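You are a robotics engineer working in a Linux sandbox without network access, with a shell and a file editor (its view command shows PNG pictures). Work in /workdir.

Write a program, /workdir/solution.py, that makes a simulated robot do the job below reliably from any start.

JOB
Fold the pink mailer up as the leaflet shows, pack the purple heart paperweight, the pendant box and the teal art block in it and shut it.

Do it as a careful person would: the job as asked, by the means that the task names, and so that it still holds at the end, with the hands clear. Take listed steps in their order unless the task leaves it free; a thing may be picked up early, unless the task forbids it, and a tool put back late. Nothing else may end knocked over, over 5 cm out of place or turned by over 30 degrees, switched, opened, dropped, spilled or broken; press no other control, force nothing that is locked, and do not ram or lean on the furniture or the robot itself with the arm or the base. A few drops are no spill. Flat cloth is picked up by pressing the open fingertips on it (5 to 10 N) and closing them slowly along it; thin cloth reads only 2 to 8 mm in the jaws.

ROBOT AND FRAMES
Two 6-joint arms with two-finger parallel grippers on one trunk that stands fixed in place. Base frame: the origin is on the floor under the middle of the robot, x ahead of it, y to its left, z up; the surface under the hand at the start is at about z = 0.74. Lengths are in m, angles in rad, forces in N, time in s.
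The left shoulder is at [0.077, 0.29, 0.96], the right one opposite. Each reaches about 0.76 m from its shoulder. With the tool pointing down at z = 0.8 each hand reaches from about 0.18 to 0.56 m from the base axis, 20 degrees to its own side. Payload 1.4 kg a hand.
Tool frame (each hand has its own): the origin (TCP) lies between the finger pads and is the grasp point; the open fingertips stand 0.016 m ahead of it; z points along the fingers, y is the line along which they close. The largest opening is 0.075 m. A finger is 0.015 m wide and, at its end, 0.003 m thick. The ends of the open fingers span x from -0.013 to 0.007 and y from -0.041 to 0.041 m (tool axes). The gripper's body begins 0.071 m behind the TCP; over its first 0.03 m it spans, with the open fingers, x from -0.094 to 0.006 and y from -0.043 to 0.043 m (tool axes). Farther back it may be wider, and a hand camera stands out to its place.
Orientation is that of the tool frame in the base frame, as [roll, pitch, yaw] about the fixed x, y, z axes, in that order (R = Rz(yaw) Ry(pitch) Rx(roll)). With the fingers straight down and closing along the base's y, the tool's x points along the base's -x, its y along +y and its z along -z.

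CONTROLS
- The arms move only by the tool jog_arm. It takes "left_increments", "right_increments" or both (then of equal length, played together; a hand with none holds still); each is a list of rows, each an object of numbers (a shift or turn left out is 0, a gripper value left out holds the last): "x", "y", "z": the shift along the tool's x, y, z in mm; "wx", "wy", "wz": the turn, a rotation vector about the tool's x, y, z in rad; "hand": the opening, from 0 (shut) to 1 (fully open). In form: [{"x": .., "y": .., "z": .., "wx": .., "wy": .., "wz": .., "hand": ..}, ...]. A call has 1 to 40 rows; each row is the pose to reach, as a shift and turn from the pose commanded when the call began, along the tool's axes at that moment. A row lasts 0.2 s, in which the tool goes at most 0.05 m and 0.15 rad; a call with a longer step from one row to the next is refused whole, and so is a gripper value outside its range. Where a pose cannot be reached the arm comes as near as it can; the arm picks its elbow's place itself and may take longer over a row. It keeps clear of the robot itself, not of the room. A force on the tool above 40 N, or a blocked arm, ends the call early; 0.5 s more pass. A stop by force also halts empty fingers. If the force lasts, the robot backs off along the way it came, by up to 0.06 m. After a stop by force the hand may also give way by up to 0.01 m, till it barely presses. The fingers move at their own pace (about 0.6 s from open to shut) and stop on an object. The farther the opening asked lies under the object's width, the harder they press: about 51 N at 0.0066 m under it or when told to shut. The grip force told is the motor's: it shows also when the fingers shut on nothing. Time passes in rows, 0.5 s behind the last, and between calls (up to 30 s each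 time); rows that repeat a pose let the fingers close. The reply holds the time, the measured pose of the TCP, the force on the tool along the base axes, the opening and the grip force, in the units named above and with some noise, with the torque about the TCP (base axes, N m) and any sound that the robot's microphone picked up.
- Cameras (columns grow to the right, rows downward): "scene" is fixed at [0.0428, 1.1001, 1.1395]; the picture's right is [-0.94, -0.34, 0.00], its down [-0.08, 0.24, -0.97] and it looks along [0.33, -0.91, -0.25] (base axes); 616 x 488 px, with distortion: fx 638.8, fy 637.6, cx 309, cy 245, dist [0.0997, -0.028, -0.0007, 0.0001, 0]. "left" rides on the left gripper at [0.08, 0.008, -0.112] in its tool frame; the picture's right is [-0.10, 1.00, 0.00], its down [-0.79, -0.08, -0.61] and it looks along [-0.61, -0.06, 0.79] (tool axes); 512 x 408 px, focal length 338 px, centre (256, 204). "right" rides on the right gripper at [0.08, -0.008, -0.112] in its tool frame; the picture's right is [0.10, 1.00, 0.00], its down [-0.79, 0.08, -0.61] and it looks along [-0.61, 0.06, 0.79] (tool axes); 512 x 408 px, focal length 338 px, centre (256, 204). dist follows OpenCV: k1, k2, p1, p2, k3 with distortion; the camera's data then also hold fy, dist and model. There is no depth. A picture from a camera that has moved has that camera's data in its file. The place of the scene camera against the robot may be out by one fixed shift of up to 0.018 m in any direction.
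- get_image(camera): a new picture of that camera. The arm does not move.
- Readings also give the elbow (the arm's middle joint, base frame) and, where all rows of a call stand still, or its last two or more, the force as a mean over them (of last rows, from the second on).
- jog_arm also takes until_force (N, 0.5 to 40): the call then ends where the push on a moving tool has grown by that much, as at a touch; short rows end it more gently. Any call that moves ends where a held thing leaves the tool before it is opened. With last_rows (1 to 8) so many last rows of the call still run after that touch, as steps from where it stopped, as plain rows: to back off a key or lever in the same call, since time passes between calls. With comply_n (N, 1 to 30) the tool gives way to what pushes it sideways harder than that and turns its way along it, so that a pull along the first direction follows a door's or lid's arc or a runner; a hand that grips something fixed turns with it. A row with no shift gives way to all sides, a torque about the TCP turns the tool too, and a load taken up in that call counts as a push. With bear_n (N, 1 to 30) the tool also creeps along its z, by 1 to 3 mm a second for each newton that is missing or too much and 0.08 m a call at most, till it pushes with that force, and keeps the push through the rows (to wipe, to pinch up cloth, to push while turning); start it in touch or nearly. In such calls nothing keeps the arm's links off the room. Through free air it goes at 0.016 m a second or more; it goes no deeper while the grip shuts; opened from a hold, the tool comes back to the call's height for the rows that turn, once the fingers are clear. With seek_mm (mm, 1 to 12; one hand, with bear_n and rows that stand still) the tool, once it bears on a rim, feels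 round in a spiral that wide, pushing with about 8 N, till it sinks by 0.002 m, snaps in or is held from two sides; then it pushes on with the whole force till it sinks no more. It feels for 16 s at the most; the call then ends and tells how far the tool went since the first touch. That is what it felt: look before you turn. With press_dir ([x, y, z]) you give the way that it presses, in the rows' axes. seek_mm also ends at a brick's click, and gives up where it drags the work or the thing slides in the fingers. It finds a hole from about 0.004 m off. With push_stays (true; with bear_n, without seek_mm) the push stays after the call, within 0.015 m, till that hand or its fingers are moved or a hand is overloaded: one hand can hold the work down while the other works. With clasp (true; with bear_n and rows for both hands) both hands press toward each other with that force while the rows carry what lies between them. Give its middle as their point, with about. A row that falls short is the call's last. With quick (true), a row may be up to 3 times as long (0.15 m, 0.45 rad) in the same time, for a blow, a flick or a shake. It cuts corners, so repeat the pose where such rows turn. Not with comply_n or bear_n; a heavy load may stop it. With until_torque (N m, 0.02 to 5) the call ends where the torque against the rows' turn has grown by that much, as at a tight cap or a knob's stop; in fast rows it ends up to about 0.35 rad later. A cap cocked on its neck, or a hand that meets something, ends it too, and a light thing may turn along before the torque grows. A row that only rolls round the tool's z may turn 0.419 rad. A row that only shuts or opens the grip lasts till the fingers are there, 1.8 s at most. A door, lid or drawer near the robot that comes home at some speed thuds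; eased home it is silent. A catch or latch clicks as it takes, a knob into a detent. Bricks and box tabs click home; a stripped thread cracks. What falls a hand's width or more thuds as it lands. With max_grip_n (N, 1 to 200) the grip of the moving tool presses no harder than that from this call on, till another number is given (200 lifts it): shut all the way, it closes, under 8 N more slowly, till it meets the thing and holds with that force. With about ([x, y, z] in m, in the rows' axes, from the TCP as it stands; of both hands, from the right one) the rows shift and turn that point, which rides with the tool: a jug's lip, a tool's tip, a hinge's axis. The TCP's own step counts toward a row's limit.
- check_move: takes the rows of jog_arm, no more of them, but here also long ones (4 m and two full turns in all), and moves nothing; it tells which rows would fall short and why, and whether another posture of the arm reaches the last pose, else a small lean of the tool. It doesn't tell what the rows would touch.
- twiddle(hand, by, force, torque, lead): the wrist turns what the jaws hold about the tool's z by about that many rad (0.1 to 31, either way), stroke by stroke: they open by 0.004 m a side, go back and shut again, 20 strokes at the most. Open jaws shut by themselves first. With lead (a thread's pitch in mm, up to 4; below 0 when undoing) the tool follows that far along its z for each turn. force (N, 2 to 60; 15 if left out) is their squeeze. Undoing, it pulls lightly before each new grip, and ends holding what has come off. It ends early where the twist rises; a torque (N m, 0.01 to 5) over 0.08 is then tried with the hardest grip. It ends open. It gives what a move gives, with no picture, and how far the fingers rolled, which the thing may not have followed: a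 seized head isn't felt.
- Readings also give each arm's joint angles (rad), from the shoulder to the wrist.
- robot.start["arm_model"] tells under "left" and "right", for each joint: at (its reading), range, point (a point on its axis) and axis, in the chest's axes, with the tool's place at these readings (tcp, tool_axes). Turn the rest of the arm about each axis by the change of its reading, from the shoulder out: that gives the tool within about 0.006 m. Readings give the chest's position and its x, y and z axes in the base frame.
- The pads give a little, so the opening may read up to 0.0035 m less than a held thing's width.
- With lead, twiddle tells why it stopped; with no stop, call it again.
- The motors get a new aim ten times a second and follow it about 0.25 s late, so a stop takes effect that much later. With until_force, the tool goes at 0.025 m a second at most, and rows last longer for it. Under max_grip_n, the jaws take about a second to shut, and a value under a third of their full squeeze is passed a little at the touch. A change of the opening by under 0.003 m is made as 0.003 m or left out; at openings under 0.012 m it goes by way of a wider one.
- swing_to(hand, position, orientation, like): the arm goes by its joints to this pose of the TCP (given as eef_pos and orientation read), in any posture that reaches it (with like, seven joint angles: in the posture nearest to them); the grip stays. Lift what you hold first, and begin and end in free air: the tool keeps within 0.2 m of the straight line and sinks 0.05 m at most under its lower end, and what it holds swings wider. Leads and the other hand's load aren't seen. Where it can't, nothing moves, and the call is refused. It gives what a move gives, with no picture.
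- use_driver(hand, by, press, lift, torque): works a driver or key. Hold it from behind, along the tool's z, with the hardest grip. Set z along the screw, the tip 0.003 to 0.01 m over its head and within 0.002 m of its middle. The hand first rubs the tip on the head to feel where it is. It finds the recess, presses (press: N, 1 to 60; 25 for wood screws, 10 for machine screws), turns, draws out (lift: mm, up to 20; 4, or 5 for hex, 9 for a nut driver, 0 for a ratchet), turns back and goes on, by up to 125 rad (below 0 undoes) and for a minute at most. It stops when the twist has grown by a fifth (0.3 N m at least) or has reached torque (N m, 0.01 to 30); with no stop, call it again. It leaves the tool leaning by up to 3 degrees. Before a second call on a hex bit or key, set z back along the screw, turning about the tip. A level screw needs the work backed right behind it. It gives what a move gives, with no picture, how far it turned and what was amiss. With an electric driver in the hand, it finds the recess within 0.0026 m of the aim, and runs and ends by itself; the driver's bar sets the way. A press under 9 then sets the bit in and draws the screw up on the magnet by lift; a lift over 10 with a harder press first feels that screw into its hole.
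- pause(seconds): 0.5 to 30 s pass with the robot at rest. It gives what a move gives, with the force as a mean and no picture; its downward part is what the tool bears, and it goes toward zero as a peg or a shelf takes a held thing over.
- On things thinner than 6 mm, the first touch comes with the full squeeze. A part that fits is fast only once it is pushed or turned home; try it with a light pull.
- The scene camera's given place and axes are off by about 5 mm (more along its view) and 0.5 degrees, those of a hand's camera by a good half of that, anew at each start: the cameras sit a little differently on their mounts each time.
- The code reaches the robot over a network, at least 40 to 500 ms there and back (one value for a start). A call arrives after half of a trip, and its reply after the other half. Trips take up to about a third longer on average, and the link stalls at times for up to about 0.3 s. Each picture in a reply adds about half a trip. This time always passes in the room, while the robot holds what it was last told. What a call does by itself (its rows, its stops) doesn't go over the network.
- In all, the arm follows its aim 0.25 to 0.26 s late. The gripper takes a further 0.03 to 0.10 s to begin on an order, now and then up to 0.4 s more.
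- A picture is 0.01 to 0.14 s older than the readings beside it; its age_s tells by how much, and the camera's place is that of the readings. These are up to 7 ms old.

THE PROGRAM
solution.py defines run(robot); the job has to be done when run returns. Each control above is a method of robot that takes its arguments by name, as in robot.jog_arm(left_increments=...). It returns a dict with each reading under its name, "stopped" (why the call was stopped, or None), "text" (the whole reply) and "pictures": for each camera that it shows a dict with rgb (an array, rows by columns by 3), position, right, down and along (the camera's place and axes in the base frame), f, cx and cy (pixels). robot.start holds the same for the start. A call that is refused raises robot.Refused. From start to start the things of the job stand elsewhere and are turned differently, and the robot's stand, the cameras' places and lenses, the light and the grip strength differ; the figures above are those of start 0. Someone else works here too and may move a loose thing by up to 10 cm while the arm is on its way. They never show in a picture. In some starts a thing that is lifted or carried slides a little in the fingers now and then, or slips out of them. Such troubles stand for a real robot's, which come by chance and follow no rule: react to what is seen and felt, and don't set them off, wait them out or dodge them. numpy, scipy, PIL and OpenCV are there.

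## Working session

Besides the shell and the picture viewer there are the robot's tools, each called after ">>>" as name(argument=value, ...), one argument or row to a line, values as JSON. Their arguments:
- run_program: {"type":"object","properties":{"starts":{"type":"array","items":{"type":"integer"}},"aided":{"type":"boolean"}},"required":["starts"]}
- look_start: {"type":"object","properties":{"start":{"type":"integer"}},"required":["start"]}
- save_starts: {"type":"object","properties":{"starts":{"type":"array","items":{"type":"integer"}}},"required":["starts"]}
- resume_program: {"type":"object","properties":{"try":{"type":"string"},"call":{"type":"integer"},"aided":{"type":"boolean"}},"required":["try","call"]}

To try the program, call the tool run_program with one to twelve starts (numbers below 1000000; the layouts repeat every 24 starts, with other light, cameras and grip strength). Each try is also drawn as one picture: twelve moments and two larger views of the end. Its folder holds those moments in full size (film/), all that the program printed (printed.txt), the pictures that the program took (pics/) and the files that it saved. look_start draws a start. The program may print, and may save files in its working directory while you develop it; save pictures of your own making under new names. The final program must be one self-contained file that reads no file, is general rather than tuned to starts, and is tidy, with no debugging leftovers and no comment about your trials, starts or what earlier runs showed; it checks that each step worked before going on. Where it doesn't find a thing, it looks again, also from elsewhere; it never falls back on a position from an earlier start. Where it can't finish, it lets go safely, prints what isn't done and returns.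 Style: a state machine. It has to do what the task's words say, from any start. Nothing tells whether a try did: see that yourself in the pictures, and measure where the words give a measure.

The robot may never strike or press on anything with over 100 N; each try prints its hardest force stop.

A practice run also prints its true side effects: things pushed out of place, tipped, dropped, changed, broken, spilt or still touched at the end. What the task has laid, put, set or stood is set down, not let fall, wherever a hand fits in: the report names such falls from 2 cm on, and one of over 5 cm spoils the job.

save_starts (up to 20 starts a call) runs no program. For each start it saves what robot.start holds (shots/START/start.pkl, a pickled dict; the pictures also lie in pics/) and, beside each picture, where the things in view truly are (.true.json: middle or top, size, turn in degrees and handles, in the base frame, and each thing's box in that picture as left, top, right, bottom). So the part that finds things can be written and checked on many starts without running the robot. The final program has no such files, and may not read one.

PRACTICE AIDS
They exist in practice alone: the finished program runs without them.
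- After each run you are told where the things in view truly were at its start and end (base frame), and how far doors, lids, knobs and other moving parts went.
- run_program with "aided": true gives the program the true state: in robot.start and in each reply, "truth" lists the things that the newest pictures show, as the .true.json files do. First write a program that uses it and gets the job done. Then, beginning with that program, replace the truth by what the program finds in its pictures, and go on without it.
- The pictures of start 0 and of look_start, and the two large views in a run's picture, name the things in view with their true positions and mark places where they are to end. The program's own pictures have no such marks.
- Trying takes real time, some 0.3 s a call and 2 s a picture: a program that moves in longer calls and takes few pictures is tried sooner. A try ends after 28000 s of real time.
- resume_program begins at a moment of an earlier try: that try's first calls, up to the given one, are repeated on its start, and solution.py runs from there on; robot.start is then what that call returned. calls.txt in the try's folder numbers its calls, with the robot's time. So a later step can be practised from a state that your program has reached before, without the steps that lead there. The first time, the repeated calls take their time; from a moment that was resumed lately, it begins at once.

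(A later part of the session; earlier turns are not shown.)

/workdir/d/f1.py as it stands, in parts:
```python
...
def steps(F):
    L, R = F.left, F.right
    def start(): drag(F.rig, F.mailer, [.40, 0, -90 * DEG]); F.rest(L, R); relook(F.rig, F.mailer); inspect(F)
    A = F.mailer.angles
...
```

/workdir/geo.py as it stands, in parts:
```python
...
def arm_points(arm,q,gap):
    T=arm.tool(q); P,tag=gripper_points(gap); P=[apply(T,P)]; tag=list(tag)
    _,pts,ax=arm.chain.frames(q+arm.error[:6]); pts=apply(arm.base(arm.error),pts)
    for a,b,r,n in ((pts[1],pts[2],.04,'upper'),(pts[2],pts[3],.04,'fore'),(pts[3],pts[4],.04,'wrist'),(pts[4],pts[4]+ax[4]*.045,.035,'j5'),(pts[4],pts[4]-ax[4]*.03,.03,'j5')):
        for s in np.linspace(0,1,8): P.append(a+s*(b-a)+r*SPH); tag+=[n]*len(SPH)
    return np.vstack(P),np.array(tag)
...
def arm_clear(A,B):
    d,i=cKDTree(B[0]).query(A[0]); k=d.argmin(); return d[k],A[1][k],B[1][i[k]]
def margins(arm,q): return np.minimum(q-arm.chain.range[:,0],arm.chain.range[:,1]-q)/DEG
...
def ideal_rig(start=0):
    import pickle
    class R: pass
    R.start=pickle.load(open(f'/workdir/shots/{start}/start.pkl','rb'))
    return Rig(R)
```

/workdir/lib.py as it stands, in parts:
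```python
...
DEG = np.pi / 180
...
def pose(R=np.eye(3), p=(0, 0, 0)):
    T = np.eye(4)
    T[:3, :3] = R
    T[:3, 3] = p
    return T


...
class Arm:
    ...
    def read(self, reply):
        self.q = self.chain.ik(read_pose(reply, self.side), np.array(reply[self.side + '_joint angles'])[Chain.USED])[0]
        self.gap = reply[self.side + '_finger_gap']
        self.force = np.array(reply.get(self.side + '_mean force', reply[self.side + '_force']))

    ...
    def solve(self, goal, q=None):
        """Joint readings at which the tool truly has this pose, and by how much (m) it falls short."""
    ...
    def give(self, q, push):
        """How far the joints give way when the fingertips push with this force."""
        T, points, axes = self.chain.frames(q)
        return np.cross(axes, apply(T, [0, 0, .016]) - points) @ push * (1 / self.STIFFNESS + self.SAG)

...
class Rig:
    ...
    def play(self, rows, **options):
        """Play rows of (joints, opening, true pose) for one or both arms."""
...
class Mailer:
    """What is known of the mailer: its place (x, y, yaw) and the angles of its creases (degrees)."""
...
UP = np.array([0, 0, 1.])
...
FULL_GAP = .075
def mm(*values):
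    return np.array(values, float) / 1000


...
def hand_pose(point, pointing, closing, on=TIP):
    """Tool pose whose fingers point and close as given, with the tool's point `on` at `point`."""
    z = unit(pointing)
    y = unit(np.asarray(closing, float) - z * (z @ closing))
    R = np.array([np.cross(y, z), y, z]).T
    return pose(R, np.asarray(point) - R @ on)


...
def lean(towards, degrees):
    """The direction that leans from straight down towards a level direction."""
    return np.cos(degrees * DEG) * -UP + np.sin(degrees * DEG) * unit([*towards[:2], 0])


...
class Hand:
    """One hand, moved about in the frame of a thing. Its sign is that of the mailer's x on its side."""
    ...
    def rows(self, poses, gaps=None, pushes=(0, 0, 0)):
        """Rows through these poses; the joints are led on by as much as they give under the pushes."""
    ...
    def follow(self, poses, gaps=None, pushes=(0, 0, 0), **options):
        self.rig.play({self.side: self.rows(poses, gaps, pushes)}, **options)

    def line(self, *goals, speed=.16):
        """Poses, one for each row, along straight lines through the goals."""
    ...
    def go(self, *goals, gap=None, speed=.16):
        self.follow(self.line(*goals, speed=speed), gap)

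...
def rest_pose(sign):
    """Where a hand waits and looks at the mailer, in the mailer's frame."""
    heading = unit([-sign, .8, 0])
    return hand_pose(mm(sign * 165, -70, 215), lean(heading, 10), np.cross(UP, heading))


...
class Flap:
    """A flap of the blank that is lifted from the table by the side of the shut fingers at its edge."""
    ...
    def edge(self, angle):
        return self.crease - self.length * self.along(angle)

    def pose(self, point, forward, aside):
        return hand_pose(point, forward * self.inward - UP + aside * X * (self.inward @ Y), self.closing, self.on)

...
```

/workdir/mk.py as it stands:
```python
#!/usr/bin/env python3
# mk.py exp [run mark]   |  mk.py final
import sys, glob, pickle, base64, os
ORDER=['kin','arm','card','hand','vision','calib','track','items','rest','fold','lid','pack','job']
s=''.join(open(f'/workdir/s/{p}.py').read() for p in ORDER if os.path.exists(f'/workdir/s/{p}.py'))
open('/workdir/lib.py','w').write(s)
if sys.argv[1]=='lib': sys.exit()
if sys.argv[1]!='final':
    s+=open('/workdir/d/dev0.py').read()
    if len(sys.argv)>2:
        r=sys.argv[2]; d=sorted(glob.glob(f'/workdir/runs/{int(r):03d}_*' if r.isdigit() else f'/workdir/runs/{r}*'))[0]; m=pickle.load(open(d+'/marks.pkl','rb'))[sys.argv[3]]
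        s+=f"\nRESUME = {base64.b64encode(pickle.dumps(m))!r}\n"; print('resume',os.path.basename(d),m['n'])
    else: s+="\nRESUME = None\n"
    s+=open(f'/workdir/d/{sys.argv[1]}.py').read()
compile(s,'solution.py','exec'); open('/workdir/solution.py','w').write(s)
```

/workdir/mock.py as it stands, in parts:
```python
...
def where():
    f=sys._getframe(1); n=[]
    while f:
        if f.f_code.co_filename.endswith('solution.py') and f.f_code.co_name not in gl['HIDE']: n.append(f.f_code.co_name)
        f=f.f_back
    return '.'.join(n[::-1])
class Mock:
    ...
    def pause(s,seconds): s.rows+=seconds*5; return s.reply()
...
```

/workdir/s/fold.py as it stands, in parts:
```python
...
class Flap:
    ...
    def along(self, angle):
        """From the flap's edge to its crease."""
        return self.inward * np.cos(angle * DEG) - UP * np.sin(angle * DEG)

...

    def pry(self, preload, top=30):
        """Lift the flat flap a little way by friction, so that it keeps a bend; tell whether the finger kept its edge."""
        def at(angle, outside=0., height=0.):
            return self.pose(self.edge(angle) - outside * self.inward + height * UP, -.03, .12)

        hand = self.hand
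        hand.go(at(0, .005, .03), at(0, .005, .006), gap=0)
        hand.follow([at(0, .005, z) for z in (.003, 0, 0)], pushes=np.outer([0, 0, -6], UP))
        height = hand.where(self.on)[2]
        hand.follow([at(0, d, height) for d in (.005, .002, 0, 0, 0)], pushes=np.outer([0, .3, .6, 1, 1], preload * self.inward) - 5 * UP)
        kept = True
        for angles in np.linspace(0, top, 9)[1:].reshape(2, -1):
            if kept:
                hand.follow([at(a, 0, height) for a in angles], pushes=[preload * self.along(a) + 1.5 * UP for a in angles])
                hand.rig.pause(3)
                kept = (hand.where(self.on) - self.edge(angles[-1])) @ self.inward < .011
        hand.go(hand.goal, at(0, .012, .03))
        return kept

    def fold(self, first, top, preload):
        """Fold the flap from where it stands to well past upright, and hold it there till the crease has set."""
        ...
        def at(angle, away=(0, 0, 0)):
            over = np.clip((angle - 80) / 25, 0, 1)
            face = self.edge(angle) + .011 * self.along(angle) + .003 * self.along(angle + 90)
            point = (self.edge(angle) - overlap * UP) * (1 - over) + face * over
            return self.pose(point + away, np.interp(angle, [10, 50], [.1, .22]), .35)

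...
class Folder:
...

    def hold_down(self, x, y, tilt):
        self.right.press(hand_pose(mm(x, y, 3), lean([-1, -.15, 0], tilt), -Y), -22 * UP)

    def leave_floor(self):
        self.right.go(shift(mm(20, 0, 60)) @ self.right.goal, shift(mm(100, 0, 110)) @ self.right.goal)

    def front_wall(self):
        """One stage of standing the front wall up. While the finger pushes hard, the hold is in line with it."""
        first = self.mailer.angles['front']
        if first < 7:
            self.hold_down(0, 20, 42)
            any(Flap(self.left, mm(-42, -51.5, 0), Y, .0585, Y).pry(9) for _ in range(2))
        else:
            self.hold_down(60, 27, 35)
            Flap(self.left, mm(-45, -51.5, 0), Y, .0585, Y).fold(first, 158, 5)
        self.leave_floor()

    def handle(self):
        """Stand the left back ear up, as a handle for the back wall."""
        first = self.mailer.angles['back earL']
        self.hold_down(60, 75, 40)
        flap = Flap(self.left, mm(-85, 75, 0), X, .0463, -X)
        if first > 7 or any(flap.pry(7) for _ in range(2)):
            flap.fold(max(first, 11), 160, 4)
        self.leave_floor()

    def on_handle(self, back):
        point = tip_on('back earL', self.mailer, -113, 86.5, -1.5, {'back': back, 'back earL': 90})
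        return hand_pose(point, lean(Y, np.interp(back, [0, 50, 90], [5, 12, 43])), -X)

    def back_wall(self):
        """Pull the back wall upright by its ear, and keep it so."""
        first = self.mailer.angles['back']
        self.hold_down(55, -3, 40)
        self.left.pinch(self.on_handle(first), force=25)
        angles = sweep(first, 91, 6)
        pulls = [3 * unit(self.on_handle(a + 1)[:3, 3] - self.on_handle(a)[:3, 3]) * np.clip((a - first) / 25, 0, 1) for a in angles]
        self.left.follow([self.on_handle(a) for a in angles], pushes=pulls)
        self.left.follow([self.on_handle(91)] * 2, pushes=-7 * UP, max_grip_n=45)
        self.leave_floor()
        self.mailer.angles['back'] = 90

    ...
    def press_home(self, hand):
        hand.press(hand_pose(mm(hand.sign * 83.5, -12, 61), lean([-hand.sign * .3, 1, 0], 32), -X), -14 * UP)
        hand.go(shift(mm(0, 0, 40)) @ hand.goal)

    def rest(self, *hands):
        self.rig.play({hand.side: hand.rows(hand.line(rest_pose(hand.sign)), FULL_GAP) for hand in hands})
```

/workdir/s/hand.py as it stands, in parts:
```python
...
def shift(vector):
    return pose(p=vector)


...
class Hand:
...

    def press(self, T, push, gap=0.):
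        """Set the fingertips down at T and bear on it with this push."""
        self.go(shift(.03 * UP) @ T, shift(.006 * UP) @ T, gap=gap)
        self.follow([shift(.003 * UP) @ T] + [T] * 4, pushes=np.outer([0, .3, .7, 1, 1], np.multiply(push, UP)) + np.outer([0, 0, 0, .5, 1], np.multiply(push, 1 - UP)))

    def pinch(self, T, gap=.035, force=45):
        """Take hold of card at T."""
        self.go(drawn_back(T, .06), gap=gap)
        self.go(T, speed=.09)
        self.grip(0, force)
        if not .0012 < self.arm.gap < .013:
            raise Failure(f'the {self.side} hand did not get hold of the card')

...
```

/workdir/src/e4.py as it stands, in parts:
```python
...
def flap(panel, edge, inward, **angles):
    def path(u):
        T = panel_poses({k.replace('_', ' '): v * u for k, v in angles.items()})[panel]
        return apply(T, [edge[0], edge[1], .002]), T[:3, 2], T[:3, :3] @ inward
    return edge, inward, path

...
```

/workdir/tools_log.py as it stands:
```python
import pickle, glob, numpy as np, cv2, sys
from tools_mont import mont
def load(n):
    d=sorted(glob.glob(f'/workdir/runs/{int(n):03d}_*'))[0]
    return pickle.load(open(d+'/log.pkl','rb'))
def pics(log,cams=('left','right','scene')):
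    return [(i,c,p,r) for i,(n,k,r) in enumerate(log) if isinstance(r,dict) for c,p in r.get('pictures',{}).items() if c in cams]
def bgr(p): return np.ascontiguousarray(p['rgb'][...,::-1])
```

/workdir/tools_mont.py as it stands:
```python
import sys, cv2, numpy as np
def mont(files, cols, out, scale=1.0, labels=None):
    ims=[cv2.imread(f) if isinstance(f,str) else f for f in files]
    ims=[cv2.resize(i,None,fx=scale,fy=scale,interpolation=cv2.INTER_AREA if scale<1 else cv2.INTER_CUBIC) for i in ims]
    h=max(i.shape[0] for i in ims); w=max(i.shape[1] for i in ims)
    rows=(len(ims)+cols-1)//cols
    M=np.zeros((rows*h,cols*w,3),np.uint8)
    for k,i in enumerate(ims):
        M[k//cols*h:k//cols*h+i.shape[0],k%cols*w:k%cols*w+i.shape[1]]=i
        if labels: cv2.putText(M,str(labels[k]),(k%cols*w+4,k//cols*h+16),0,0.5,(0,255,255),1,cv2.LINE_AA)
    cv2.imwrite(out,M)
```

>>> resume_program(
  try="045_start0",
  call=49,
  aided=true,
)

```text
start 0: the program ran to its end; ended at 190 s after 84 calls; force stops 1, the hardest at 40 N; side effects: mailer is still touched; picture: runs/050_start0/film.png
truly, at the start (base frame, m): pink mailer middle [0.405, -0.06, 0.741], turned -68.0 degrees; purple heart paperweight middle [0.484, 0.293, 0.748], turned 101.0 degrees; pink mailer inside top [0.408, -0.058, 0.743], turned -68.0 degrees; pendant box middle [0.691, 0.121, 0.748], turned 87.0 degrees; teal art block middle [0.436, -0.408, 0.748], turned 35.0 degrees; pink mailer front wall middle [0.33, -0.089, 0.741], turned to 0.0 degrees (shut 90.0, open 0.0); pink mailer right front ear middle [0.371, -0.189, 0.741], turned to -0.0 degrees (shut 90.0, open 0.0); pink mailer left inner wall middle [0.337, 0.109, 0.741], turned to -0.0 degrees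 (shut 90.0, open 0.0); pink mailer left wall top middle [0.349, 0.08, 0.741], turned to -0.0 degrees (shut 90.0, open 0.0); pink mailer left outer wall middle [0.361, 0.05, 0.741], turned to -0.0 degrees (shut 90.0, open 0.0); pink mailer left front ear middle [0.291, 0.011, 0.741], turned to -0.0 degrees (shut 90.0, open 0.0); pink mailer right outer wall middle [0.448, -0.169, 0.741], turned to -0.0 degrees (shut 90.0, open 0.0); pink mailer right wall top middle [0.46, -0.199, 0.741], turned to -0.0 degrees (shut 90.0, open 0.0); pink mailer left back ear middle [0.438, 0.069, 0.741], turned to 0.0 degrees (shut 90.0, open 0.0); pink mailer right inner wall middle [0.472, -0.228, 0.741], turned to -0.0 degrees (shut 90.0, open 0.0); pink mailer back wall middle [0.479, -0.03, 0.741], turned to -0.0 degrees (shut 90.0, open 0.0)
truly, at the end (base frame, m): pink mailer middle [0.424, 0.005, 0.741], turned -88.0 degrees; purple heart paperweight middle [0.484, 0.293, 0.748], turned 101.0 degrees; pink mailer inside top [0.428, 0.006, 0.743], turned -88.0 degrees; pendant box middle [0.691, 0.121, 0.748], turned 87.0 degrees; teal art block middle [0.436, -0.408, 0.748], turned 35.0 degrees; pink mailer front wall middle [0.343, 0.002, 0.742], turned to 1.9 degrees (shut 90.0, open 0.0); pink mailer back wall middle [0.504, 0.009, 0.742], turned to 0.0 degrees (shut 90.0, open 0.0); pink mailer left front ear middle [0.34, 0.11, 0.742], turned to 0.1 degrees (shut 90.0, open 0.0); pink mailer right outer wall middle [0.428, -0.112, 0.742], turned to 0.2 degrees (shut 90.0, open 0.0); pink mailer right back ear middle [0.507, -0.099, 0.742], turned to 0.3 degrees (shut 90.0, open 0.0); pink mailer left outer wall middle [0.419, 0.123, 0.742], turned to 0.2 degrees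 (shut 90.0, open 0.0); pink mailer left back ear middle [0.498, 0.116, 0.742], turned to 0.1 degrees (shut 90.0, open 0.0); pink mailer lid middle [0.583, 0.012, 0.742], turned to -0.0 degrees (shut 90.0, open 0.0); pink mailer right front ear middle [0.349, -0.105, 0.743], turned to 0.5 degrees (shut 90.0, open 0.0); pink mailer right wall top middle [0.43, -0.144, 0.742], turned to 0.8 degrees (shut 90.0, open 0.0); pink mailer left wall top middle [0.417, 0.155, 0.742], turned to 0.8 degrees (shut 90.0, open 0.0)
truly, parts that move: pink mailer front wall turns from 90 (shut) to 0 (open) degrees: 0 at the start, 0 to 14.9 on the way, 1.9 at the end; pink mailer right front ear turns from 90 (shut) to 0 (open) degrees: -0 at the start, -0 to 0.5 on the way, 0.5 at the end; pink mailer left inner wall turns from 90 (shut) to 0 (open) degrees: -0 at the start, -0 to -0 on the way, -0 at the end; pink mailer left wall top turns from 90 (shut) to 0 (open) degrees: -0 at the start, -0 to 1.1 on the way, 0.8 at the end; pink mailer left outer wall turns from 90 (shut) to 0 (open) degrees: -0 at the start, -0.1 to 0.5 on the way, 0.2 at the end; pink mailer left front ear turns from 90 (shut) to 0 (open) degrees: -0 at the start, -0 to 0.1 on the way, 0.1 at the end; pink mailer right outer wall turns from 90 (shut) to 0 (open) degrees: -0 at the start, -0.1 to 0.2 on the way, 0.2 at the end; pink mailer right wall top turns from 90 (shut) to 0 (open) degrees: -0 at the start, -0 to 1.1 on the way, 0.8 at the end
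52  (0.392, -0.005, -85.0, 0)
64  (0.42, 0.003, -87.0, 0)
95  (0.422, 0.003, -87.0, 0)
126  (0.424, 0.004, -88.0, 0)
STOP 132 front.front_wall.pry stopped in row 5 (right hand): the force on the tool passed its limit at 40 N (the reading
FAILED stopped in row 5 (right hand): the force on the tool passed its limit at 40 N (the readings are from after the stop); the commanded pose is now the measured one
```

```bash
cd /workdir; grep -v '\.go \|look\|drag' runs/050*/trace.txt | cut -c1-160; ./py - <<'EOF'
from tools_log import *
L=load(50)
for n,k,r in L:
    if isinstance(r,dict) and r.get('n') in (66,68,70,72,75,128,130,132) : print(r['n'],r['left_force'],r['right_force'],r['stopped'])
EOF
```

```text
  52     0 front.inspect | 
  61    76 front.rest |  |l [-165  -70  214] d[ 0  0 -1] g75.0 |r [164 -69 214] d[-1  1 -1] g75.0
  64     0 front.inspect | 
  66    82 front.front_wall.hold_down.press |  |r [ 1 15  0] d[ 1 -5 -3] g0.0
  68    86 front.front_wall.pry |  |l [ -44 -117    1] d[-2  0  1] g0.0
  70    89 front.front_wall.pry |  M=421,3,-87,t0 |l [ -44 -109    1] d[-2  3  0] g0.0
  72    91 front.front_wall.pry | F=13 |l [ -43 -107   14] d[-1  3 -2] g0.0
  74    95 front.front_wall.pry.pause | 
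  75    97 front.front_wall.pry | F=0 |l [-31 -70  31] d[11 34  0] g0.0
  77   101 front.front_wall.pry.pause | 
  80   105 front.front_wall.pry |  |l [ -42 -117    1] d[0 0 1] g0.0
  82   107 front.front_wall.pry |  M=422,3,-87,t0 |l [ -42 -107    1] d[0 5 1] g0.0
  84   109 front.front_wall.pry | F=12 |l [ -42 -105   14] d[ 0  5 -2] g0.0
  86   113 front.front_wall.pry.pause |  M=423,3,-87,t0
  87   115 front.front_wall.pry | F=0 |l [-32 -71  31] d[10 33  1] g0.0
  89   119 front.front_wall.pry.pause | 
  92   126 front.rest |  |l [-165  -69  214] d[ 0  1 -1] g75.0 |r [163 -70 213] d[-2  0 -2] g74.8
  95     0 front.inspect | 
  97   132 front.front_wall.hold_down.press |  |r [ 1 14  0] d[ 1 -6 -3] g0.0
  99   137 front.front_wall.pry |  |l [ -42 -116    1] d[0 0 1] g0.0
 101   139 front.front_wall.pry |  M=423,3,-87,t0 |l [ -43 -108    1] d[-1  3  0] g0.0
 103   141 front.front_wall.pry | F=13 |l [ -42 -106   15] d[ 0  4 -1] g0.0
 105   145 front.front_wall.pry.pause | F=15
 106   147 front.front_wall.pry | F=1 |l [-31 -70  31] d[11 34  1] g0.0
 108   151 front.front_wall.pry.pause | 
 111   155 front.front_wall.pry |  |l [ -43 -117    1] d[-1  0  1] g0.0
 113   158 front.front_wall.pry |  M=424,3,-87,t0 |l [ -43 -107    1] d[-1  4  0] g0.0
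 115   159 front.front_wall.pry | F=14 |l [ -43 -105   15] d[-1  5 -1] g0.0
 117   164 front.front_wall.pry.pause |  M=424,4,-87,t0
 118   165 front.front_wall.pry | F=2 M=424,4,-88,t0 |l [-33 -72  31] d[ 9 32  1] g0.0
 120   169 front.front_wall.pry.pause | 
 123   176 front.rest |  |l [-164  -69  211] d[ 1  1 -4] g74.3 |r [164 -69 214] d[-1  1 -1] g74.8
 126     0 front.inspect | 
 128   182 front.front_wall.hold_down.press |  |r [ 1 15  0] d[ 1 -5 -3] g0.0
 130   187 front.front_wall.pry |  |l [ -43 -117    1] d[-1 -1  1] g0.0
 132   189 front.front_wall.pry |  M=424,5,-88,t0 STOP stopped in row 5 (right hand): the force on the tool passed its limit at 40 N (the readings are from afte
      # FAILED stopped in row 5 (right hand): the force on the tool passed its limit at 40 N (the readings are from after the stop); the commanded pose is now t
66 [0.3, -0.3, -0.1] [-0.3, -2.0, 29.6] None
68 [-0.5, 0.3, 11.0] [-1.2, -2.0, 28.0] None
70 [-8.7, 2.0, 4.2] [-1.0, -2.9, 30.2] None
72 [-7.7, -0.2, -3.1] [0.1, -3.2, 30.5] None
75 [-0.3, 0.4, -0.3] [-0.7, -2.8, 28.9] None
128 [0.6, 0.7, 0.1] [-2.1, -2.2, 28.6] None
130 [-0.7, 0.6, 8.6] [-1.1, -1.1, 28.7] None
132 [0.8, -1.0, 1.9] [-1.0, -1.0, 7.8] stopped in row 5 (right hand): the force on the tool passed its limit at 40 N (the readings are from after the stop); the commanded pose is now the measured one
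```

```bash
cd /workdir; ./py mk.py lib; cat > tmp/g1.py <<'EOF'
from geo import *
import itertools
rig=ideal_rig(); m=Mailer([.4,0,-90*DEG]); M=m.frame
L,R=Hand(rig,'left',m),Hand(rig,'right',m)
def P(h,T,gap,push=(0,0,0)):
    q,s=h.arm.solve(M@T,h.arm.chain.at)
    q=q+h.arm.give(q,M[:3,:3]@np.array(push,float))
    return arm_points(h.arm,q,gap),q,s
res=[]
for xl,off,aside,tilt,hy in itertools.product((-55,-20,20),(45,65),(.12,.3,.5,.7),(44,),(-.15,-.4,.1)):
    f=Flap(L,mm(xl,-51.5,0),Y,.0585,Y)
    B,qr,sr=P(R,hand_pose(mm(xl+off,18,3),lean([-1,hy,0],tilt),-Y),0)
    A,q,s=P(L,f.pose(f.edge(24),-.25,aside),0); A2,q2,s2=P(L,f.pose(f.edge(24),-.25,aside),0,(0,9,-2))
    d=arm_clear(A,B); d2=arm_clear(A2,B)
    print(xl,off,aside,hy,'short',round(s*1e3),round(sr*1e3),'marg',round(margins(L.arm,q).min()),round(margins(L.arm,q2).min()),round(margins(R.arm,qr).min()),round(d[0]*1e3),d[1],d[2],round(d2[0]*1e3),d2[1],d2[2])
EOF
./py tmp/g1.py | awk '$6==0 && $7==0 && $12>12'
```

```text
-55 45 0.3 -0.15 short 0 0 marg 51 58 48 22 j5 wrist 3 palm palm
-55 45 0.3 -0.4 short 0 0 marg 51 58 44 29 j5 wrist 12 palm palm
-55 45 0.5 -0.15 short 0 0 marg 58 59 48 27 palm palm 3 palm palm
-55 45 0.5 -0.4 short 0 0 marg 58 59 44 39 palm palm 15 palm palm
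-55 45 0.7 -0.15 short 0 0 marg 51 52 48 31 palm palm 8 palm palm
-55 45 0.7 -0.4 short 0 0 marg 51 52 44 43 palm palm 19 palm palm
-55 45 0.7 0.1 short 0 0 marg 51 52 55 17 palm palm 2 finger palm
-55 65 0.12 -0.4 short 0 0 marg 41 49 44 21 j5 palm 7 j5 wrist
-55 65 0.3 -0.15 short 0 0 marg 51 58 47 24 palm palm 3 palm palm
-55 65 0.3 -0.4 short 0 0 marg 51 58 44 30 j5 palm 14 palm palm
-55 65 0.5 -0.15 short 0 0 marg 58 59 47 29 palm palm 5 palm palm
-55 65 0.5 -0.4 short 0 0 marg 58 59 44 41 palm palm 17 palm palm
-55 65 0.5 0.1 short 0 0 marg 58 59 53 15 palm palm 2 finger finger
-55 65 0.7 -0.15 short 0 0 marg 51 52 47 34 palm palm 17 finger palm
-55 65 0.7 -0.4 short 0 0 marg 51 52 44 46 palm palm 25 palm palm
-55 65 0.7 0.1 short 0 0 marg 51 52 53 22 palm palm 8 finger palm
-20 45 0.12 -0.4 short 0 0 marg 39 45 44 15 j5 wrist 2 j5 wrist
-20 45 0.3 -0.15 short 0 0 marg 50 56 46 20 j5 wrist 4 palm palm
-20 45 0.3 -0.4 short 0 0 marg 50 56 44 28 j5 wrist 13 palm palm
-20 45 0.5 -0.15 short 0 0 marg 60 64 46 27 palm palm 4 palm palm
-20 45 0.5 -0.4 short 0 0 marg 60 64 44 39 palm palm 16 palm palm
-20 45 0.7 -0.15 short 0 0 marg 53 57 46 31 palm palm 9 palm palm
-20 45 0.7 -0.4 short 0 0 marg 53 57 44 43 palm palm 20 palm palm
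-20 45 0.7 0.1 short 0 0 marg 53 57 52 17 palm palm 1 finger palm
-20 65 0.12 -0.4 short 0 0 marg 39 45 44 24 j5 palm 12 j5 wrist
-20 65 0.3 -0.15 short 0 0 marg 50 56 46 24 palm palm 3 palm palm
-20 65 0.3 -0.4 short 0 0 marg 50 56 44 32 j5 palm 15 palm palm
-20 65 0.5 -0.15 short 0 0 marg 60 64 46 29 palm palm 6 palm palm
-20 65 0.5 -0.4 short 0 0 marg 60 64 44 41 palm palm 18 palm palm
-20 65 0.5 0.1 short 0 0 marg 60 64 51 15 palm palm 1 finger palm
-20 65 0.7 -0.15 short 0 0 marg 53 57 46 34 palm palm 18 finger palm
-20 65 0.7 -0.4 short 0 0 marg 53 57 44 46 palm palm 25 palm palm
-20 65 0.7 0.1 short 0 0 marg 53 57 51 22 palm palm 9 finger palm
20 45 0.12 -0.4 short 0 0 marg 34 41 42 17 j5 fore 5 j5 fore
20 45 0.3 -0.15 short 0 0 marg 47 53 45 17 j5 wrist 3 palm palm
20 45 0.3 -0.4 short 0 0 marg 47 53 42 31 j5 wrist 13 palm palm
20 45 0.5 -0.15 short 0 0 marg 60 66 45 27 palm palm 6 palm palm
20 45 0.5 -0.4 short 0 0 marg 60 66 42 39 palm palm 17 palm palm
20 45 0.7 -0.15 short 0 0 marg 55 61 45 31 palm palm 9 palm palm
20 45 0.7 -0.4 short 0 0 marg 55 61 42 43 palm palm 21 palm palm
20 45 0.7 0.1 short 0 0 marg 55 61 50 17 palm palm 1 finger palm
20 65 0.12 -0.4 short 0 0 marg 34 41 39 27 j5 fore 14 palm palm
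20 65 0.3 -0.15 short 0 0 marg 47 53 45 24 palm palm 3 palm palm
20 65 0.3 -0.4 short 0 0 marg 47 53 39 35 j5 palm 16 palm palm
20 65 0.5 -0.15 short 0 0 marg 60 66 45 29 palm palm 7 palm palm
20 65 0.5 -0.4 short 0 0 marg 60 66 39 41 palm palm 19 palm palm
20 65 0.5 0.1 short 0 0 marg 60 66 49 15 palm palm 0 finger palm
20 65 0.7 -0.15 short 0 0 marg 55 61 45 34 palm palm 19 finger palm
20 65 0.7 -0.4 short 0 0 marg 55 61 39 46 palm palm 26 palm palm
20 65 0.7 0.1 short 0 0 marg 55 61 49 22 palm palm 9 finger palm
```

```bash
cd /workdir; ./py - <<'EOF'
p='/workdir/s/fold.py'; s=open(p).read()
s=s.replace('''height * UP, -.03, .12)''','''height * UP, -np.tan((2 + .62 * angle) * DEG), .3)''').replace("def pry(self, preload, top=30)","def pry(self, preload, top=28)")
s=s.replace('''        kept = True
        for angles in np.linspace(0, top, 9)[1:].reshape(2, -1):
            if kept:
                hand.follow([at(a, 0, height) for a in angles], pushes=[preload * self.along(a) + 1.5 * UP for a in angles])
                hand.rig.pause(3)
                kept = (hand.where(self.on) - self.edge(angles[-1])) @ self.inward < .011
        hand.go(hand.goal, at(0, .012, .03))
''','''        for angles in np.split(np.linspace(0, top, 9)[1:], [5]):
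            hand.follow([at(a, 0, height) for a in angles], pushes=[preload * self.along(a) + 1.5 * UP for a in angles])
            kept = (hand.where(self.on) - self.edge(angles[-1])) @ self.inward < .013
            if not kept:
                break
            hand.rig.pause(4)
        hand.go(hand.goal, at(0, .012, .03))
''')
s=s.replace("lean([-1, -.15, 0], tilt), -Y), -22 * UP","lean([-1, -.4, 0], tilt), -Y), -18 * UP").replace("self.hold_down(0, 20, 42)","self.hold_down(5, 20, 43)").replace("mm(-42, -51.5, 0), Y, .0585, Y).pry","mm(-50, -51.5, 0), Y, .0585, Y).pry").replace("self.hold_down(60, 27, 35)","self.hold_down(60, 30, 43)").replace("mm(-45, -51.5, 0), Y, .0585, Y).fold","mm(-55, -51.5, 0), Y, .0585, Y).fold")
s=s.replace("        self.rig.play({hand.side: hand.rows(hand.line(rest_pose(hand.sign)), FULL_GAP) for hand in hands})","        for hand in hands:\n            hand.go(rest_pose(hand.sign), gap=FULL_GAP)")
open(p,'w').write(s)
p='/workdir/d/f1.py'; s=open(p).read()
s=s.replace("F.rest(L, R)","F.rest(R, L)")
open(p,'w').write(s)
EOF
./py mk.py f1 45 front; ./py mock.py 2>&1 | grep -v 'seat[LR]' | head -8;  ./py mock.py ff 2>&1 | grep -v '^[0-9]'
```

```text
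resume 045_start0 49
  ! front.front_wall.fold {'l front~finger': 4}
  ! front.front_wall.fold {'arms finger-finger': 22}
  ! front.front_wall.fold.go {'arms finger-finger': 22}
FAILED the right hand cannot reach [ 0.492 -0.168  0.867]
time 86.80000000000001 calls 101
FAILED the right hand cannot reach [ 0.492 -0.168  0.867]
time 87.4 calls 101
```

```bash
cd /workdir; ./py - <<'EOF'
p='/workdir/s/fold.py'; s=open(p).read()
s=s.replace("def hold_down(self, x, y, tilt):","def hold_down(self, x, y, back=0.):").replace("lean([-1, -.4, 0], tilt), -Y), -18 * UP","lean([-1, -back, 0], 42), -Y), -18 * UP")
s=s.replace("hold_down(5, 20, 43)","hold_down(5, 20, .4)").replace("hold_down(60, 30, 43)","hold_down(60, 30, .35)").replace("hold_down(60, 75, 40)","hold_down(60, 75)").replace("hold_down(55, -3, 40)","hold_down(55, -3)")
open(p,'w').write(s)
EOF
./py mk.py f1 50 front 2>/dev/null;./py mk.py f1 45 front; ./py mock.py 2>&1 | grep -v 'seat[LR]' | head -8;  ./py mock.py ff 2>&1 | grep -v '^[0-9]'
```

```text
resume 045_start0 49
  ! front.front_wall.pry {'arms j5-wrist': 22}
  ! front.front_wall.pry.go {'arms j5-wrist': 22}
  ! front.front_wall.fold {'l front~finger': 4}
  ! front.front_wall.fold {'arms finger-finger': 20}
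  ! front.front_wall.fold.go {'arms finger-finger': 20}
  ! back.back_wall.hold_down.press {'r front earR~palm': 4}
  ! back.back_wall.pinch.grip {'l back earL~finger': 2}
  ! back.back_wall {'l back earL~finger': 2}
time 272.40000000000003 calls 313
```

>>> resume_program(
  try="045_start0",
  call=49,
  aided=true,
)

```text
start 0: the program ran to its end; ended at 290 s after 107 calls; force stops 0; side effects: none; picture: runs/051_start0/film.png
truly, at the start (base frame, m): pink mailer middle [0.405, -0.06, 0.741], turned -68.0 degrees; purple heart paperweight middle [0.484, 0.293, 0.748], turned 101.0 degrees; pink mailer inside top [0.408, -0.058, 0.743], turned -68.0 degrees; pendant box middle [0.691, 0.121, 0.748], turned 87.0 degrees; teal art block middle [0.436, -0.408, 0.748], turned 35.0 degrees; pink mailer front wall middle [0.33, -0.089, 0.741], turned to 0.0 degrees (shut 90.0, open 0.0); pink mailer right front ear middle [0.371, -0.189, 0.741], turned to -0.0 degrees (shut 90.0, open 0.0); pink mailer left inner wall middle [0.337, 0.109, 0.741], turned to -0.0 degrees (shut 90.0, open 0.0); pink mailer left wall top middle [0.349, 0.08, 0.741], turned to -0.0 degrees (shut 90.0, open 0.0); pink mailer left outer wall middle [0.361, 0.05, 0.741], turned to -0.0 degrees (shut 90.0, open 0.0); pink mailer left front ear middle [0.291, 0.011, 0.741], turned to -0.0 degrees (shut 90.0, open 0.0); pink mailer right outer wall middle [0.448, -0.169, 0.741], turned to -0.0 degrees (shut 90.0, open 0.0); pink mailer right wall top middle [0.46, -0.199, 0.741], turned to -0.0 degrees (shut 90.0, open 0.0); pink mailer left back ear middle [0.438, 0.069, 0.741], turned to 0.0 degrees (shut 90.0, open 0.0); pink mailer right inner wall middle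 [0.472, -0.228, 0.741], turned to -0.0 degrees (shut 90.0, open 0.0); pink mailer back wall middle [0.479, -0.03, 0.741], turned to -0.0 degrees (shut 90.0, open 0.0)
truly, at the end (base frame, m): pink mailer middle [0.444, 0.013, 0.742], turned -101.0 degrees; purple heart paperweight middle [0.484, 0.293, 0.748], turned 101.0 degrees; pink mailer inside top [0.448, 0.013, 0.743], turned -101.0 degrees; pendant box middle [0.691, 0.121, 0.748], turned 87.0 degrees; teal art block middle [0.436, -0.408, 0.748], turned 35.0 degrees; pink mailer left front ear middle [0.388, 0.134, 0.749], turned to 0.1 degrees (shut 90.0, open 0.0); pink mailer right front ear middle [0.346, -0.076, 0.749], turned to 0.3 degrees (shut 90.0, open 0.0); pink mailer right inner wall middle [0.408, -0.164, 0.742], turned to -0.0 degrees (shut 90.0, open 0.0); pink mailer right wall top middle [0.414, -0.134, 0.742], turned to 0.8 degrees (shut 90.0, open 0.0); pink mailer left wall top middle [0.473, 0.16, 0.742], turned to 0.5 degrees (shut 90.0, open 0.0); pink mailer right outer wall middle [0.42, -0.102, 0.742], turned to 0.1 degrees (shut 90.0, open 0.0); pink mailer left inner wall middle [0.48, 0.191, 0.742], turned to -0.0 degrees (shut 90.0, open 0.0); pink mailer left outer wall middle [0.467, 0.129, 0.742], turned to 0.4 degrees (shut 90.0, open 0.0); pink mailer front wall middle [0.366, 0.029, 0.749], turned to 15.3 degrees (shut 90.0, open 0.0); pink mailer right back ear middle [0.5, -0.108, 0.742], turned to 0.2 degrees (shut 90.0, open 0.0); pink mailer left back ear middle [0.542, 0.103, 0.742], turned to 0.4 degrees (shut 90.0, open 0.0)
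truly, parts that move: pink mailer front wall turns from 90 (shut) to 0 (open) degrees: 0 at the start, 0 to 31.1 on the way, 15.3 at the end; pink mailer right front ear turns from 90 (shut) to 0 (open) degrees: -0 at the start, -0 to 0.3 on the way, 0.3 at the end; pink mailer left inner wall turns from 90 (shut) to 0 (open) degrees: -0 at the start, -0 to -0 on the way, -0 at the end; pink mailer left wall top turns from 90 (shut) to 0 (open) degrees: -0 at the start, -0 to 1.1 on the way, 0.5 at the end; pink mailer left outer wall turns from 90 (shut) to 0 (open) degrees: -0 at the start, -0.1 to 0.4 on the way, 0.4 at the end; pink mailer left front ear turns from 90 (shut) to 0 (open) degrees: -0 at the start, -0 to 0.1 on the way, 0.1 at the end; pink mailer right outer wall turns from 90 (shut) to 0 (open) degrees: -0 at the start, -0.1 to 0.4 on the way, 0.1 at the end; pink mailer right wall top turns from 90 (shut) to 0 (open) degrees: -0 at the start, -0 to 1.1 on the way, 0.8 at the end
52  (0.392, -0.005, -85.0, 0)
65  (0.42, 0.003, -87.0, 0)
96 F=13 (0.422, 0.004, -88.0, 0)
111 F=14 (0.427, 0.007, -91.0, 0)
126 F=14 (0.432, 0.009, -94.0, 0)
141 F=15 (0.437, 0.011, -98.0, 0)
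156 F=15 (0.444, 0.013, -101.0, 0)
FAILED front
```

```bash
cd /workdir; grep -v '\.go \|look\|drag' runs/051*/trace.txt | cut -c1-160 | head -40
```

```text
  52     0 front.inspect | 
  65     0 front.inspect | 
  67    85 front.front_wall.hold_down.press |  |r [ 5 17  5] d[ 0 -3  2] g0.0
  69    90 front.front_wall.pry |  |l [ -52 -116    2] d[-2  1  1] g0.0
  71    92 front.front_wall.pry |  |l [ -53 -110    1] d[-3  2  0] g0.0
  73    94 front.front_wall.pry | F=17 M=421,3,-87,t0 |l [ -54 -106   20] d[-4  3  1] g0.0
  75    99 front.front_wall.pry.pause | 
  76   100 front.front_wall.pry | F=5 |l [-41 -71  27] d[ 9 34 -3] g0.0
  80   106 front.front_wall.pry |  |l [ -50 -117    1] d[ 0 -1  1] g0.0
  82   108 front.front_wall.pry |  |l [ -51 -109    2] d[-1  3  0] g0.0
  84   110 front.front_wall.pry | F=22 |l [ -52 -105   20] d[-2  4  1] g0.0
  86   115 front.front_wall.pry.pause |  M=422,3,-87,t0
  87   116 front.front_wall.pry | F=31 |l [ -52 -101   29] d[-2  4  0] g0.0
  89   121 front.front_wall.pry.pause |  M=422,4,-88,t0
  96     0 front.inspect | 
  98   138 front.front_wall.hold_down.press |  |r [59 26  5] d[-1 -4  2] g0.0
 100   142 front.front_wall.fold |  |l [ -55 -108    2] d[0 2 1] g0.0
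 102   149 front.front_wall.fold |  M=427,7,-91,t0 |l [-57  -8  18] d[-2  2 -2] g0.0
 104   160 front.front_wall.fold.pause | 
 111     0 front.inspect | 
 113   177 front.front_wall.hold_down.press |  |r [59 25  5] d[-1 -5  2] g0.0
 115   182 front.front_wall.fold |  |l [ -54 -107    4] d[1 3 2] g0.0
 117   188 front.front_wall.fold |  M=432,9,-94,t0 |l [-59  -8  19] d[-4  2 -1] g0.0
 119   199 front.front_wall.fold.pause | 
 126     0 front.inspect | 
 128   216 front.front_wall.hold_down.press |  |r [59 26  5] d[-1 -4  2] g0.0
 130   221 front.front_wall.fold |  |l [ -54 -107    4] d[1 3 2] g0.0
 132   227 front.front_wall.fold | F=15 M=437,11,-98,t0 |l [-58  -8  19] d[-3  2 -1] g0.0
 134   238 front.front_wall.fold.pause | 
 141     0 front.inspect | 
 143   255 front.front_wall.hold_down.press |  |r [59 26  5] d[-1 -4  2] g0.0
 145   260 front.front_wall.fold |  M=438,11,-98,t0 |l [ -55 -107    5] d[0 2 2] g0.0
 147   266 front.front_wall.fold |  M=444,13,-101,t0 |l [-57  -8  19] d[-2  2 -1] g0.0
 149   277 front.front_wall.fold.pause | 
 156     0 front.inspect | 
      # FAILED front
```

```bash
cd /workdir; ./py - <<'EOF'
p='/workdir/s/fold.py'; s=open(p).read()
a=s.index("    def front_wall("); b=s.index("    def on_handle(")
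s=s[:a]+'''    def stand_up(self, name, flap, preload):
        first = self.mailer.angles[name]
        if first > 9 or any(flap.pry(preload) for _ in range(3)):
            flap.fold(max(first, 12), 158, .7 * preload)
        self.leave_floor()

    def front_wall(self):
        self.hold_down(10, 25, .4)
        self.stand_up('front', Flap(self.left, mm(-52, -51.5, 0), Y, .0585, Y), 9)

    def handle(self):
        """Stand the left back ear up, as a handle for the back wall."""
        self.hold_down(60, 75)
        self.stand_up('back earL', Flap(self.left, mm(-85, 75, 0), X, .0463, -X), 7)

'''+s[b:]
s=s.replace("np.interp(angle, [10, 50], [.1, .22]), .35)","np.interp(angle, [10, 50, 130], [0, .2, .3]), np.interp(angle, [60, 130], [.3, .7]))")
open(p,'w').write(s)
EOF
./py mk.py f1 45 front; ./py mock.py 2>&1 | grep -v 'seat[LR]' | head -8;  ./py mock.py ff 2>&1 | grep -v '^[0-9]'
```

```text
resume 045_start0 49
  ! front.front_wall.stand_up.fold {'arms finger-palm': 12, 'arms finger-finger': 5}
  ! front.front_wall.stand_up.fold.go {'arms finger-finger': 5, 'arms finger-palm': 11}
  ! front.front_wall.stand_up.fold {'l front~finger': 4}
  ! front.front_wall.stand_up.fold {'arms finger-palm': 15, 'arms finger-finger': 5}
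  ! front.front_wall.stand_up.fold.go {'arms finger-finger': 5, 'arms finger-palm': 11}
  ! back.back_wall.hold_down.press {'r front earR~palm': 4}
  ! back.back_wall.pinch.grip {'l back earL~finger': 2}
  ! back.back_wall {'l back earL~finger': 2}
time 290.8 calls 320
```

```bash
cd /workdir; sed -i 's/np.interp(angle, \[60, 130\], \[.3, .7\])/np.interp(angle, [35, 110], [.3, .85])/; s/self.hold_down(10, 25, .4)/self.hold_down(14, 26, .4)/; s/self.hold_down(55, -3)/self.hold_down(45, 5)/' s/fold.py; ./py mk.py f1 45 front; ./py mock.py 2>&1 | grep -v 'seat[LR]' | head -8;  ./py mock.py ff 2>&1 | grep -v '^[0-9]'
```

```text
resume 045_start0 49
  ! front.front_wall.stand_up.fold {'arms finger-finger': 18}
  ! front.front_wall.stand_up.fold.go {'arms finger-finger': 18}
  ! front.front_wall.stand_up.fold {'l front~finger': 4}
  ! front.front_wall.stand_up.fold {'arms finger-finger': 18}
  ! front.front_wall.stand_up.fold.go {'arms finger-finger': 18}
  ! back.back_wall.pinch.grip {'l back earL~finger': 2}
  ! back.back_wall {'l back earL~finger': 2}
  ! beR.ear {'r wingR~finger': 0, 'r back earR~finger': 5, 'r lid~finger': 0, 'r tuck~finger': 0, 'r tuck~palm': 0}
time 291.2 calls 320
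```

>>> resume_program(
  try="045_start0",
  call=49,
  aided=true,
)

```text
start 0: the program ran to its end; ended at 92 s after 23 calls; force stops 1, the hardest at 40 N; side effects: mailer is still touched; picture: runs/052_start0/film.png
truly, at the start (base frame, m): pink mailer middle [0.405, -0.06, 0.741], turned -68.0 degrees; purple heart paperweight middle [0.484, 0.293, 0.748], turned 101.0 degrees; pink mailer inside top [0.408, -0.058, 0.743], turned -68.0 degrees; pendant box middle [0.691, 0.121, 0.748], turned 87.0 degrees; teal art block middle [0.436, -0.408, 0.748], turned 35.0 degrees; pink mailer front wall middle [0.33, -0.089, 0.741], turned to 0.0 degrees (shut 90.0, open 0.0); pink mailer right front ear middle [0.371, -0.189, 0.741], turned to -0.0 degrees (shut 90.0, open 0.0); pink mailer left inner wall middle [0.337, 0.109, 0.741], turned to -0.0 degrees (shut 90.0, open 0.0); pink mailer left wall top middle [0.349, 0.08, 0.741], turned to -0.0 degrees (shut 90.0, open 0.0); pink mailer left outer wall middle [0.361, 0.05, 0.741], turned to -0.0 degrees (shut 90.0, open 0.0); pink mailer left front ear middle [0.291, 0.011, 0.741], turned to -0.0 degrees (shut 90.0, open 0.0); pink mailer right outer wall middle [0.448, -0.169, 0.741], turned to -0.0 degrees (shut 90.0, open 0.0); pink mailer right wall top middle [0.46, -0.199, 0.741], turned to -0.0 degrees (shut 90.0, open 0.0); pink mailer left back ear middle [0.438, 0.069, 0.741], turned to 0.0 degrees (shut 90.0, open 0.0); pink mailer right inner wall middle [0.472, -0.228, 0.741], turned to -0.0 degrees (shut 90.0, open 0.0); pink mailer back wall middle [0.479, -0.03, 0.741], turned to -0.0 degrees (shut 90.0, open 0.0)
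truly, at the end (base frame, m): pink mailer middle [0.42, 0.004, 0.741], turned -87.0 degrees; purple heart paperweight middle [0.484, 0.293, 0.748], turned 101.0 degrees; pink mailer inside top [0.424, 0.004, 0.743], turned -87.0 degrees; pendant box middle [0.691, 0.121, 0.748], turned 87.0 degrees; pink mailer back wall middle [0.501, 0.008, 0.742], turned to 0.1 degrees (shut 90.0, open 0.0); pink mailer left front ear middle [0.336, 0.107, 0.742], turned to 0.1 degrees (shut 90.0, open 0.0); pink mailer front wall middle [0.34, 0.0, 0.742], turned to 0.0 degrees (shut 90.0, open 0.0); pink mailer right outer wall middle [0.426, -0.114, 0.742], turned to 0.2 degrees (shut 90.0, open 0.0); pink mailer right back ear middle [0.504, -0.1, 0.742], turned to 0.3 degrees (shut 90.0, open 0.0); pink mailer left outer wall middle [0.414, 0.121, 0.742], turned to 0.2 degrees (shut 90.0, open 0.0); pink mailer right wall top middle [0.427, -0.146, 0.742], turned to 1.0 degrees (shut 90.0, open 0.0); pink mailer right front ear middle [0.346, -0.107, 0.742], turned to 0.4 degrees (shut 90.0, open 0.0); pink mailer lid middle [0.579, 0.012, 0.742], turned to 0.0 degrees (shut 90.0, open 0.0); pink mailer left back ear middle [0.494, 0.115, 0.742], turned to 0.2 degrees (shut 90.0, open 0.0); pink mailer left wall top middle [0.413, 0.154, 0.742], turned to 0.9 degrees (shut 90.0, open 0.0); pink mailer right lid wing middle [0.584, -0.086, 0.742], turned to 0.1 degrees (shut 90.0, open 0.0)
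truly, parts that move: pink mailer front wall turns from 90 (shut) to 0 (open) degrees: 0 at the start, 0 to 0.1 on the way, 0 at the end; pink mailer right front ear turns from 90 (shut) to 0 (open) degrees: -0 at the start, -0 to 0.4 on the way, 0.4 at the end; pink mailer left inner wall turns from 90 (shut) to 0 (open) degrees: -0 at the start, -0 to -0 on the way, -0 at the end; pink mailer left wall top turns from 90 (shut) to 0 (open) degrees: -0 at the start, -0 to 1.1 on the way, 0.9 at the end; pink mailer left outer wall turns from 90 (shut) to 0 (open) degrees: -0 at the start, -0.1 to 0.2 on the way, 0.2 at the end; pink mailer left front ear turns from 90 (shut) to 0 (open) degrees: -0 at the start, -0 to 0.1 on the way, 0.1 at the end; pink mailer right outer wall turns from 90 (shut) to 0 (open) degrees: -0 at the start, -0.1 to 0.2 on the way, 0.2 at the end; pink mailer right wall top turns from 90 (shut) to 0 (open) degrees: -0 at the start, -0 to 1.1 on the way, 1 at the end
52  (0.392, -0.005, -85.0, 0)
65  (0.42, 0.003, -87.0, 0)
STOP 71 front.front_wall.stand_up.pry stopped in row 5 (right hand): the force on the tool passed its limit at 40 N (the reading
FAILED stopped in row 5 (right hand): the force on the tool passed its limit at 40 N (the readings are from after the stop); the commanded pose is now the measured one
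```

```bash
cd /workdir; tail -9 runs/052*/trace.txt | cut -c1-160;  ./py - <<'EOF'
from tools_log import *
L=load(52)
for n,k,r in L:
    if isinstance(r,dict) and r.get('n') in (66,67,68,69,71) : print(r['n'],r['left_force'],r['right_force'],r['right_wrist_torque'],r['right_joint angles'],r['stopped'])
print([r['text'] for n,k,r in L if r.get('n')==71][0])
L=load(51)
for n,k,r in L:
    if isinstance(r,dict) and r.get('n') in (66,67,68,69,71,98,100) : print(r['n'],r['left_force'],r['right_force'],r['right_joint angles'],r['stopped'])
EOF
```

```text
  63     0 front.inspect.look | 
  64     0 front.inspect.look | 
  65     0 front.inspect | 
  66    83 front_wall.hold_down.press.go |  |r [14 26 10] d[0 0 1] g0.0
  67    85 front.front_wall.hold_down.press |  |r [13 22  5] d[-1 -4  2] g0.0
  68    88 front_wall.stand_up.pry.go |  |l [ -53 -115    9] d[-1  1  3] g0.0
  69    89 front.front_wall.stand_up.pry |  |l [ -55 -116    1] d[-3  1  1] g0.0
  71    91 front.front_wall.stand_up.pry |  M=420,4,-87,t0 STOP stopped in row 5 (right hand): the force on the tool passed its limit at 40 N (the readings are 
      # FAILED stopped in row 5 (right hand): the force on the tool passed its limit at 40 N (the readings are from after the stop); the commanded pose is now t
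66 [0.6, 0.1, -0.3] [0.0, 0.6, 0.8] [-0.03, 0.03, 0.02] [0.438, 1.101, 0.0, 1.084, 0.974, 0.787, -1.279] None
67 [-0.3, 0.0, 0.1] [-0.6, -2.3, 27.1] [0.08, -0.02, 0.04] [0.436, 1.119, 0.0, 1.093, 0.963, 0.789, -1.286] None
68 [0.6, 0.0, 0.3] [-0.3, -1.7, 25.0] [0.1, 0.08, -0.02] [0.436, 1.119, 0.0, 1.093, 0.963, 0.787, -1.286] None
69 [0.5, -0.6, 12.3] [0.7, -0.8, 26.1] [0.08, -0.01, 0.02] [0.436, 1.121, 0.0, 1.093, 0.963, 0.787, -1.286] None
71 [0.0, 0.2, 3.2] [-3.1, -0.9, 3.6] [0.04, 0.01, 0.02] [0.435, 1.115, 0.0, 1.089, 0.965, 0.754, -1.285] stopped in row 5 (right hand): the force on the tool passed its limit at 40 N (the readings are from after the stop); the commanded pose is now the measured one
clock: 91.4
left_eef_pos: [0.3065, 0.0619, 0.7558]
left_orientation: [-3.066, 0.251, 1.649]
left_force: [0.0, 0.2, 3.2]
left_wrist_torque: [-0.01, -0.01, -0.04]
left_finger_gap: 0.0
left_finger_force: 39.6
left_joint angles: [0.744, 0.581, 0.0, 2.023, 0.401, 1.346, -0.744]
left_elbow: [0.1811, 0.1879, 1.1809]
right_eef_pos: [0.4491, -0.0177, 0.7612]
right_orientation: [2.813, 0.764, -1.568]
right_force: [-3.1, -0.9, 3.6]
right_wrist_torque: [0.04, 0.01, 0.02]
right_finger_gap: 0.0
right_finger_force: 0.1
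right_joint angles: [0.435, 1.115, 0.0, 1.089, 0.965, 0.754, -1.285]
right_elbow: [0.2929, -0.192, 1.0762]
left joints allow a turn about the tool's z of: [1.222, -2.967]
chest position: [-0.0003, -0.0, 0.9598]
chest axes: [[1.0, 0.0, 0.0001], [0.0, 1.0, 0.0], [-0.0001, 0.0, 1.0]]
stops so far: 1, the hardest at 40 N
stopped in row 5 (right hand): the force on the tool passed its limit at 40 N (the readings are from after the stop); the commanded pose is now the measured one
66 [0.3, -0.4, 0.0] [0.6, -0.2, -0.4] [0.461, 1.082, 0.0, 1.119, 0.937, 0.789, -1.258] None
67 [0.4, -1.4, 0.4] [-0.3, -1.8, 26.8] [0.459, 1.107, 0.0, 1.117, 0.935, 0.796, -1.258] None
68 [0.6, -0.4, -0.2] [-1.0, -3.6, 26.6] [0.459, 1.107, 0.0, 1.117, 0.935, 0.794, -1.258] None
69 [-0.8, 0.6, 10.7] [-0.5, -2.8, 27.5] [0.459, 1.107, 0.0, 1.117, 0.934, 0.794, -1.258] None
71 [-9.0, 1.3, 5.3] [0.7, -1.9, 27.3] [0.457, 1.107, 0.0, 1.117, 0.934, 0.794, -1.258] None
98 [0.4, -0.3, -0.5] [0.5, -1.1, 25.8] [0.344, 1.045, 0.0, 1.239, 0.92, 0.791, -1.368] None
100 [-4.6, -0.3, 1.5] [0.2, -0.5, 25.4] [0.344, 1.045, 0.0, 1.241, 0.918, 0.789, -1.368] None
```

```bash
cd /workdir; ./py - <<'EOF'
p='/workdir/s/hand.py'; s=open(p).read()
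a=s.index("    def press("); b=s.index("    def pinch(")
s=s[:a]+'''    def press(self, T, force, gap=0.):
        """Set the fingertips down at T and bear on it with this force."""
        self.go(shift(.03 * UP) @ T, shift(.006 * UP) @ T, gap=gap)
        push = .7 * force
        self.follow([shift(.003 * UP) @ T] + [T] * 4, pushes=np.outer([0, .2, .6, 1, 1], -push * UP))
        if abs(force - self.arm.force[2]) > 2:
            self.follow([T] * 2, pushes=-(push + np.clip(.8 * (force - self.arm.force[2]), -.4 * force, .4 * force)) * UP)

'''+s[b:]
open(p,'w').write(s)
p='/workdir/s/fold.py'; s=open(p).read()
s=s.replace("-Y), -18 * UP)","-Y), 20)").replace("-X), -14 * UP)","-X), 18)")
open(p,'w').write(s)
EOF
./py mk.py f1 45 front;  ./py mock.py ff 2>&1 | grep -v '^[0-9]'
```

```text
resume 045_start0 49
time 294.0 calls 331
```

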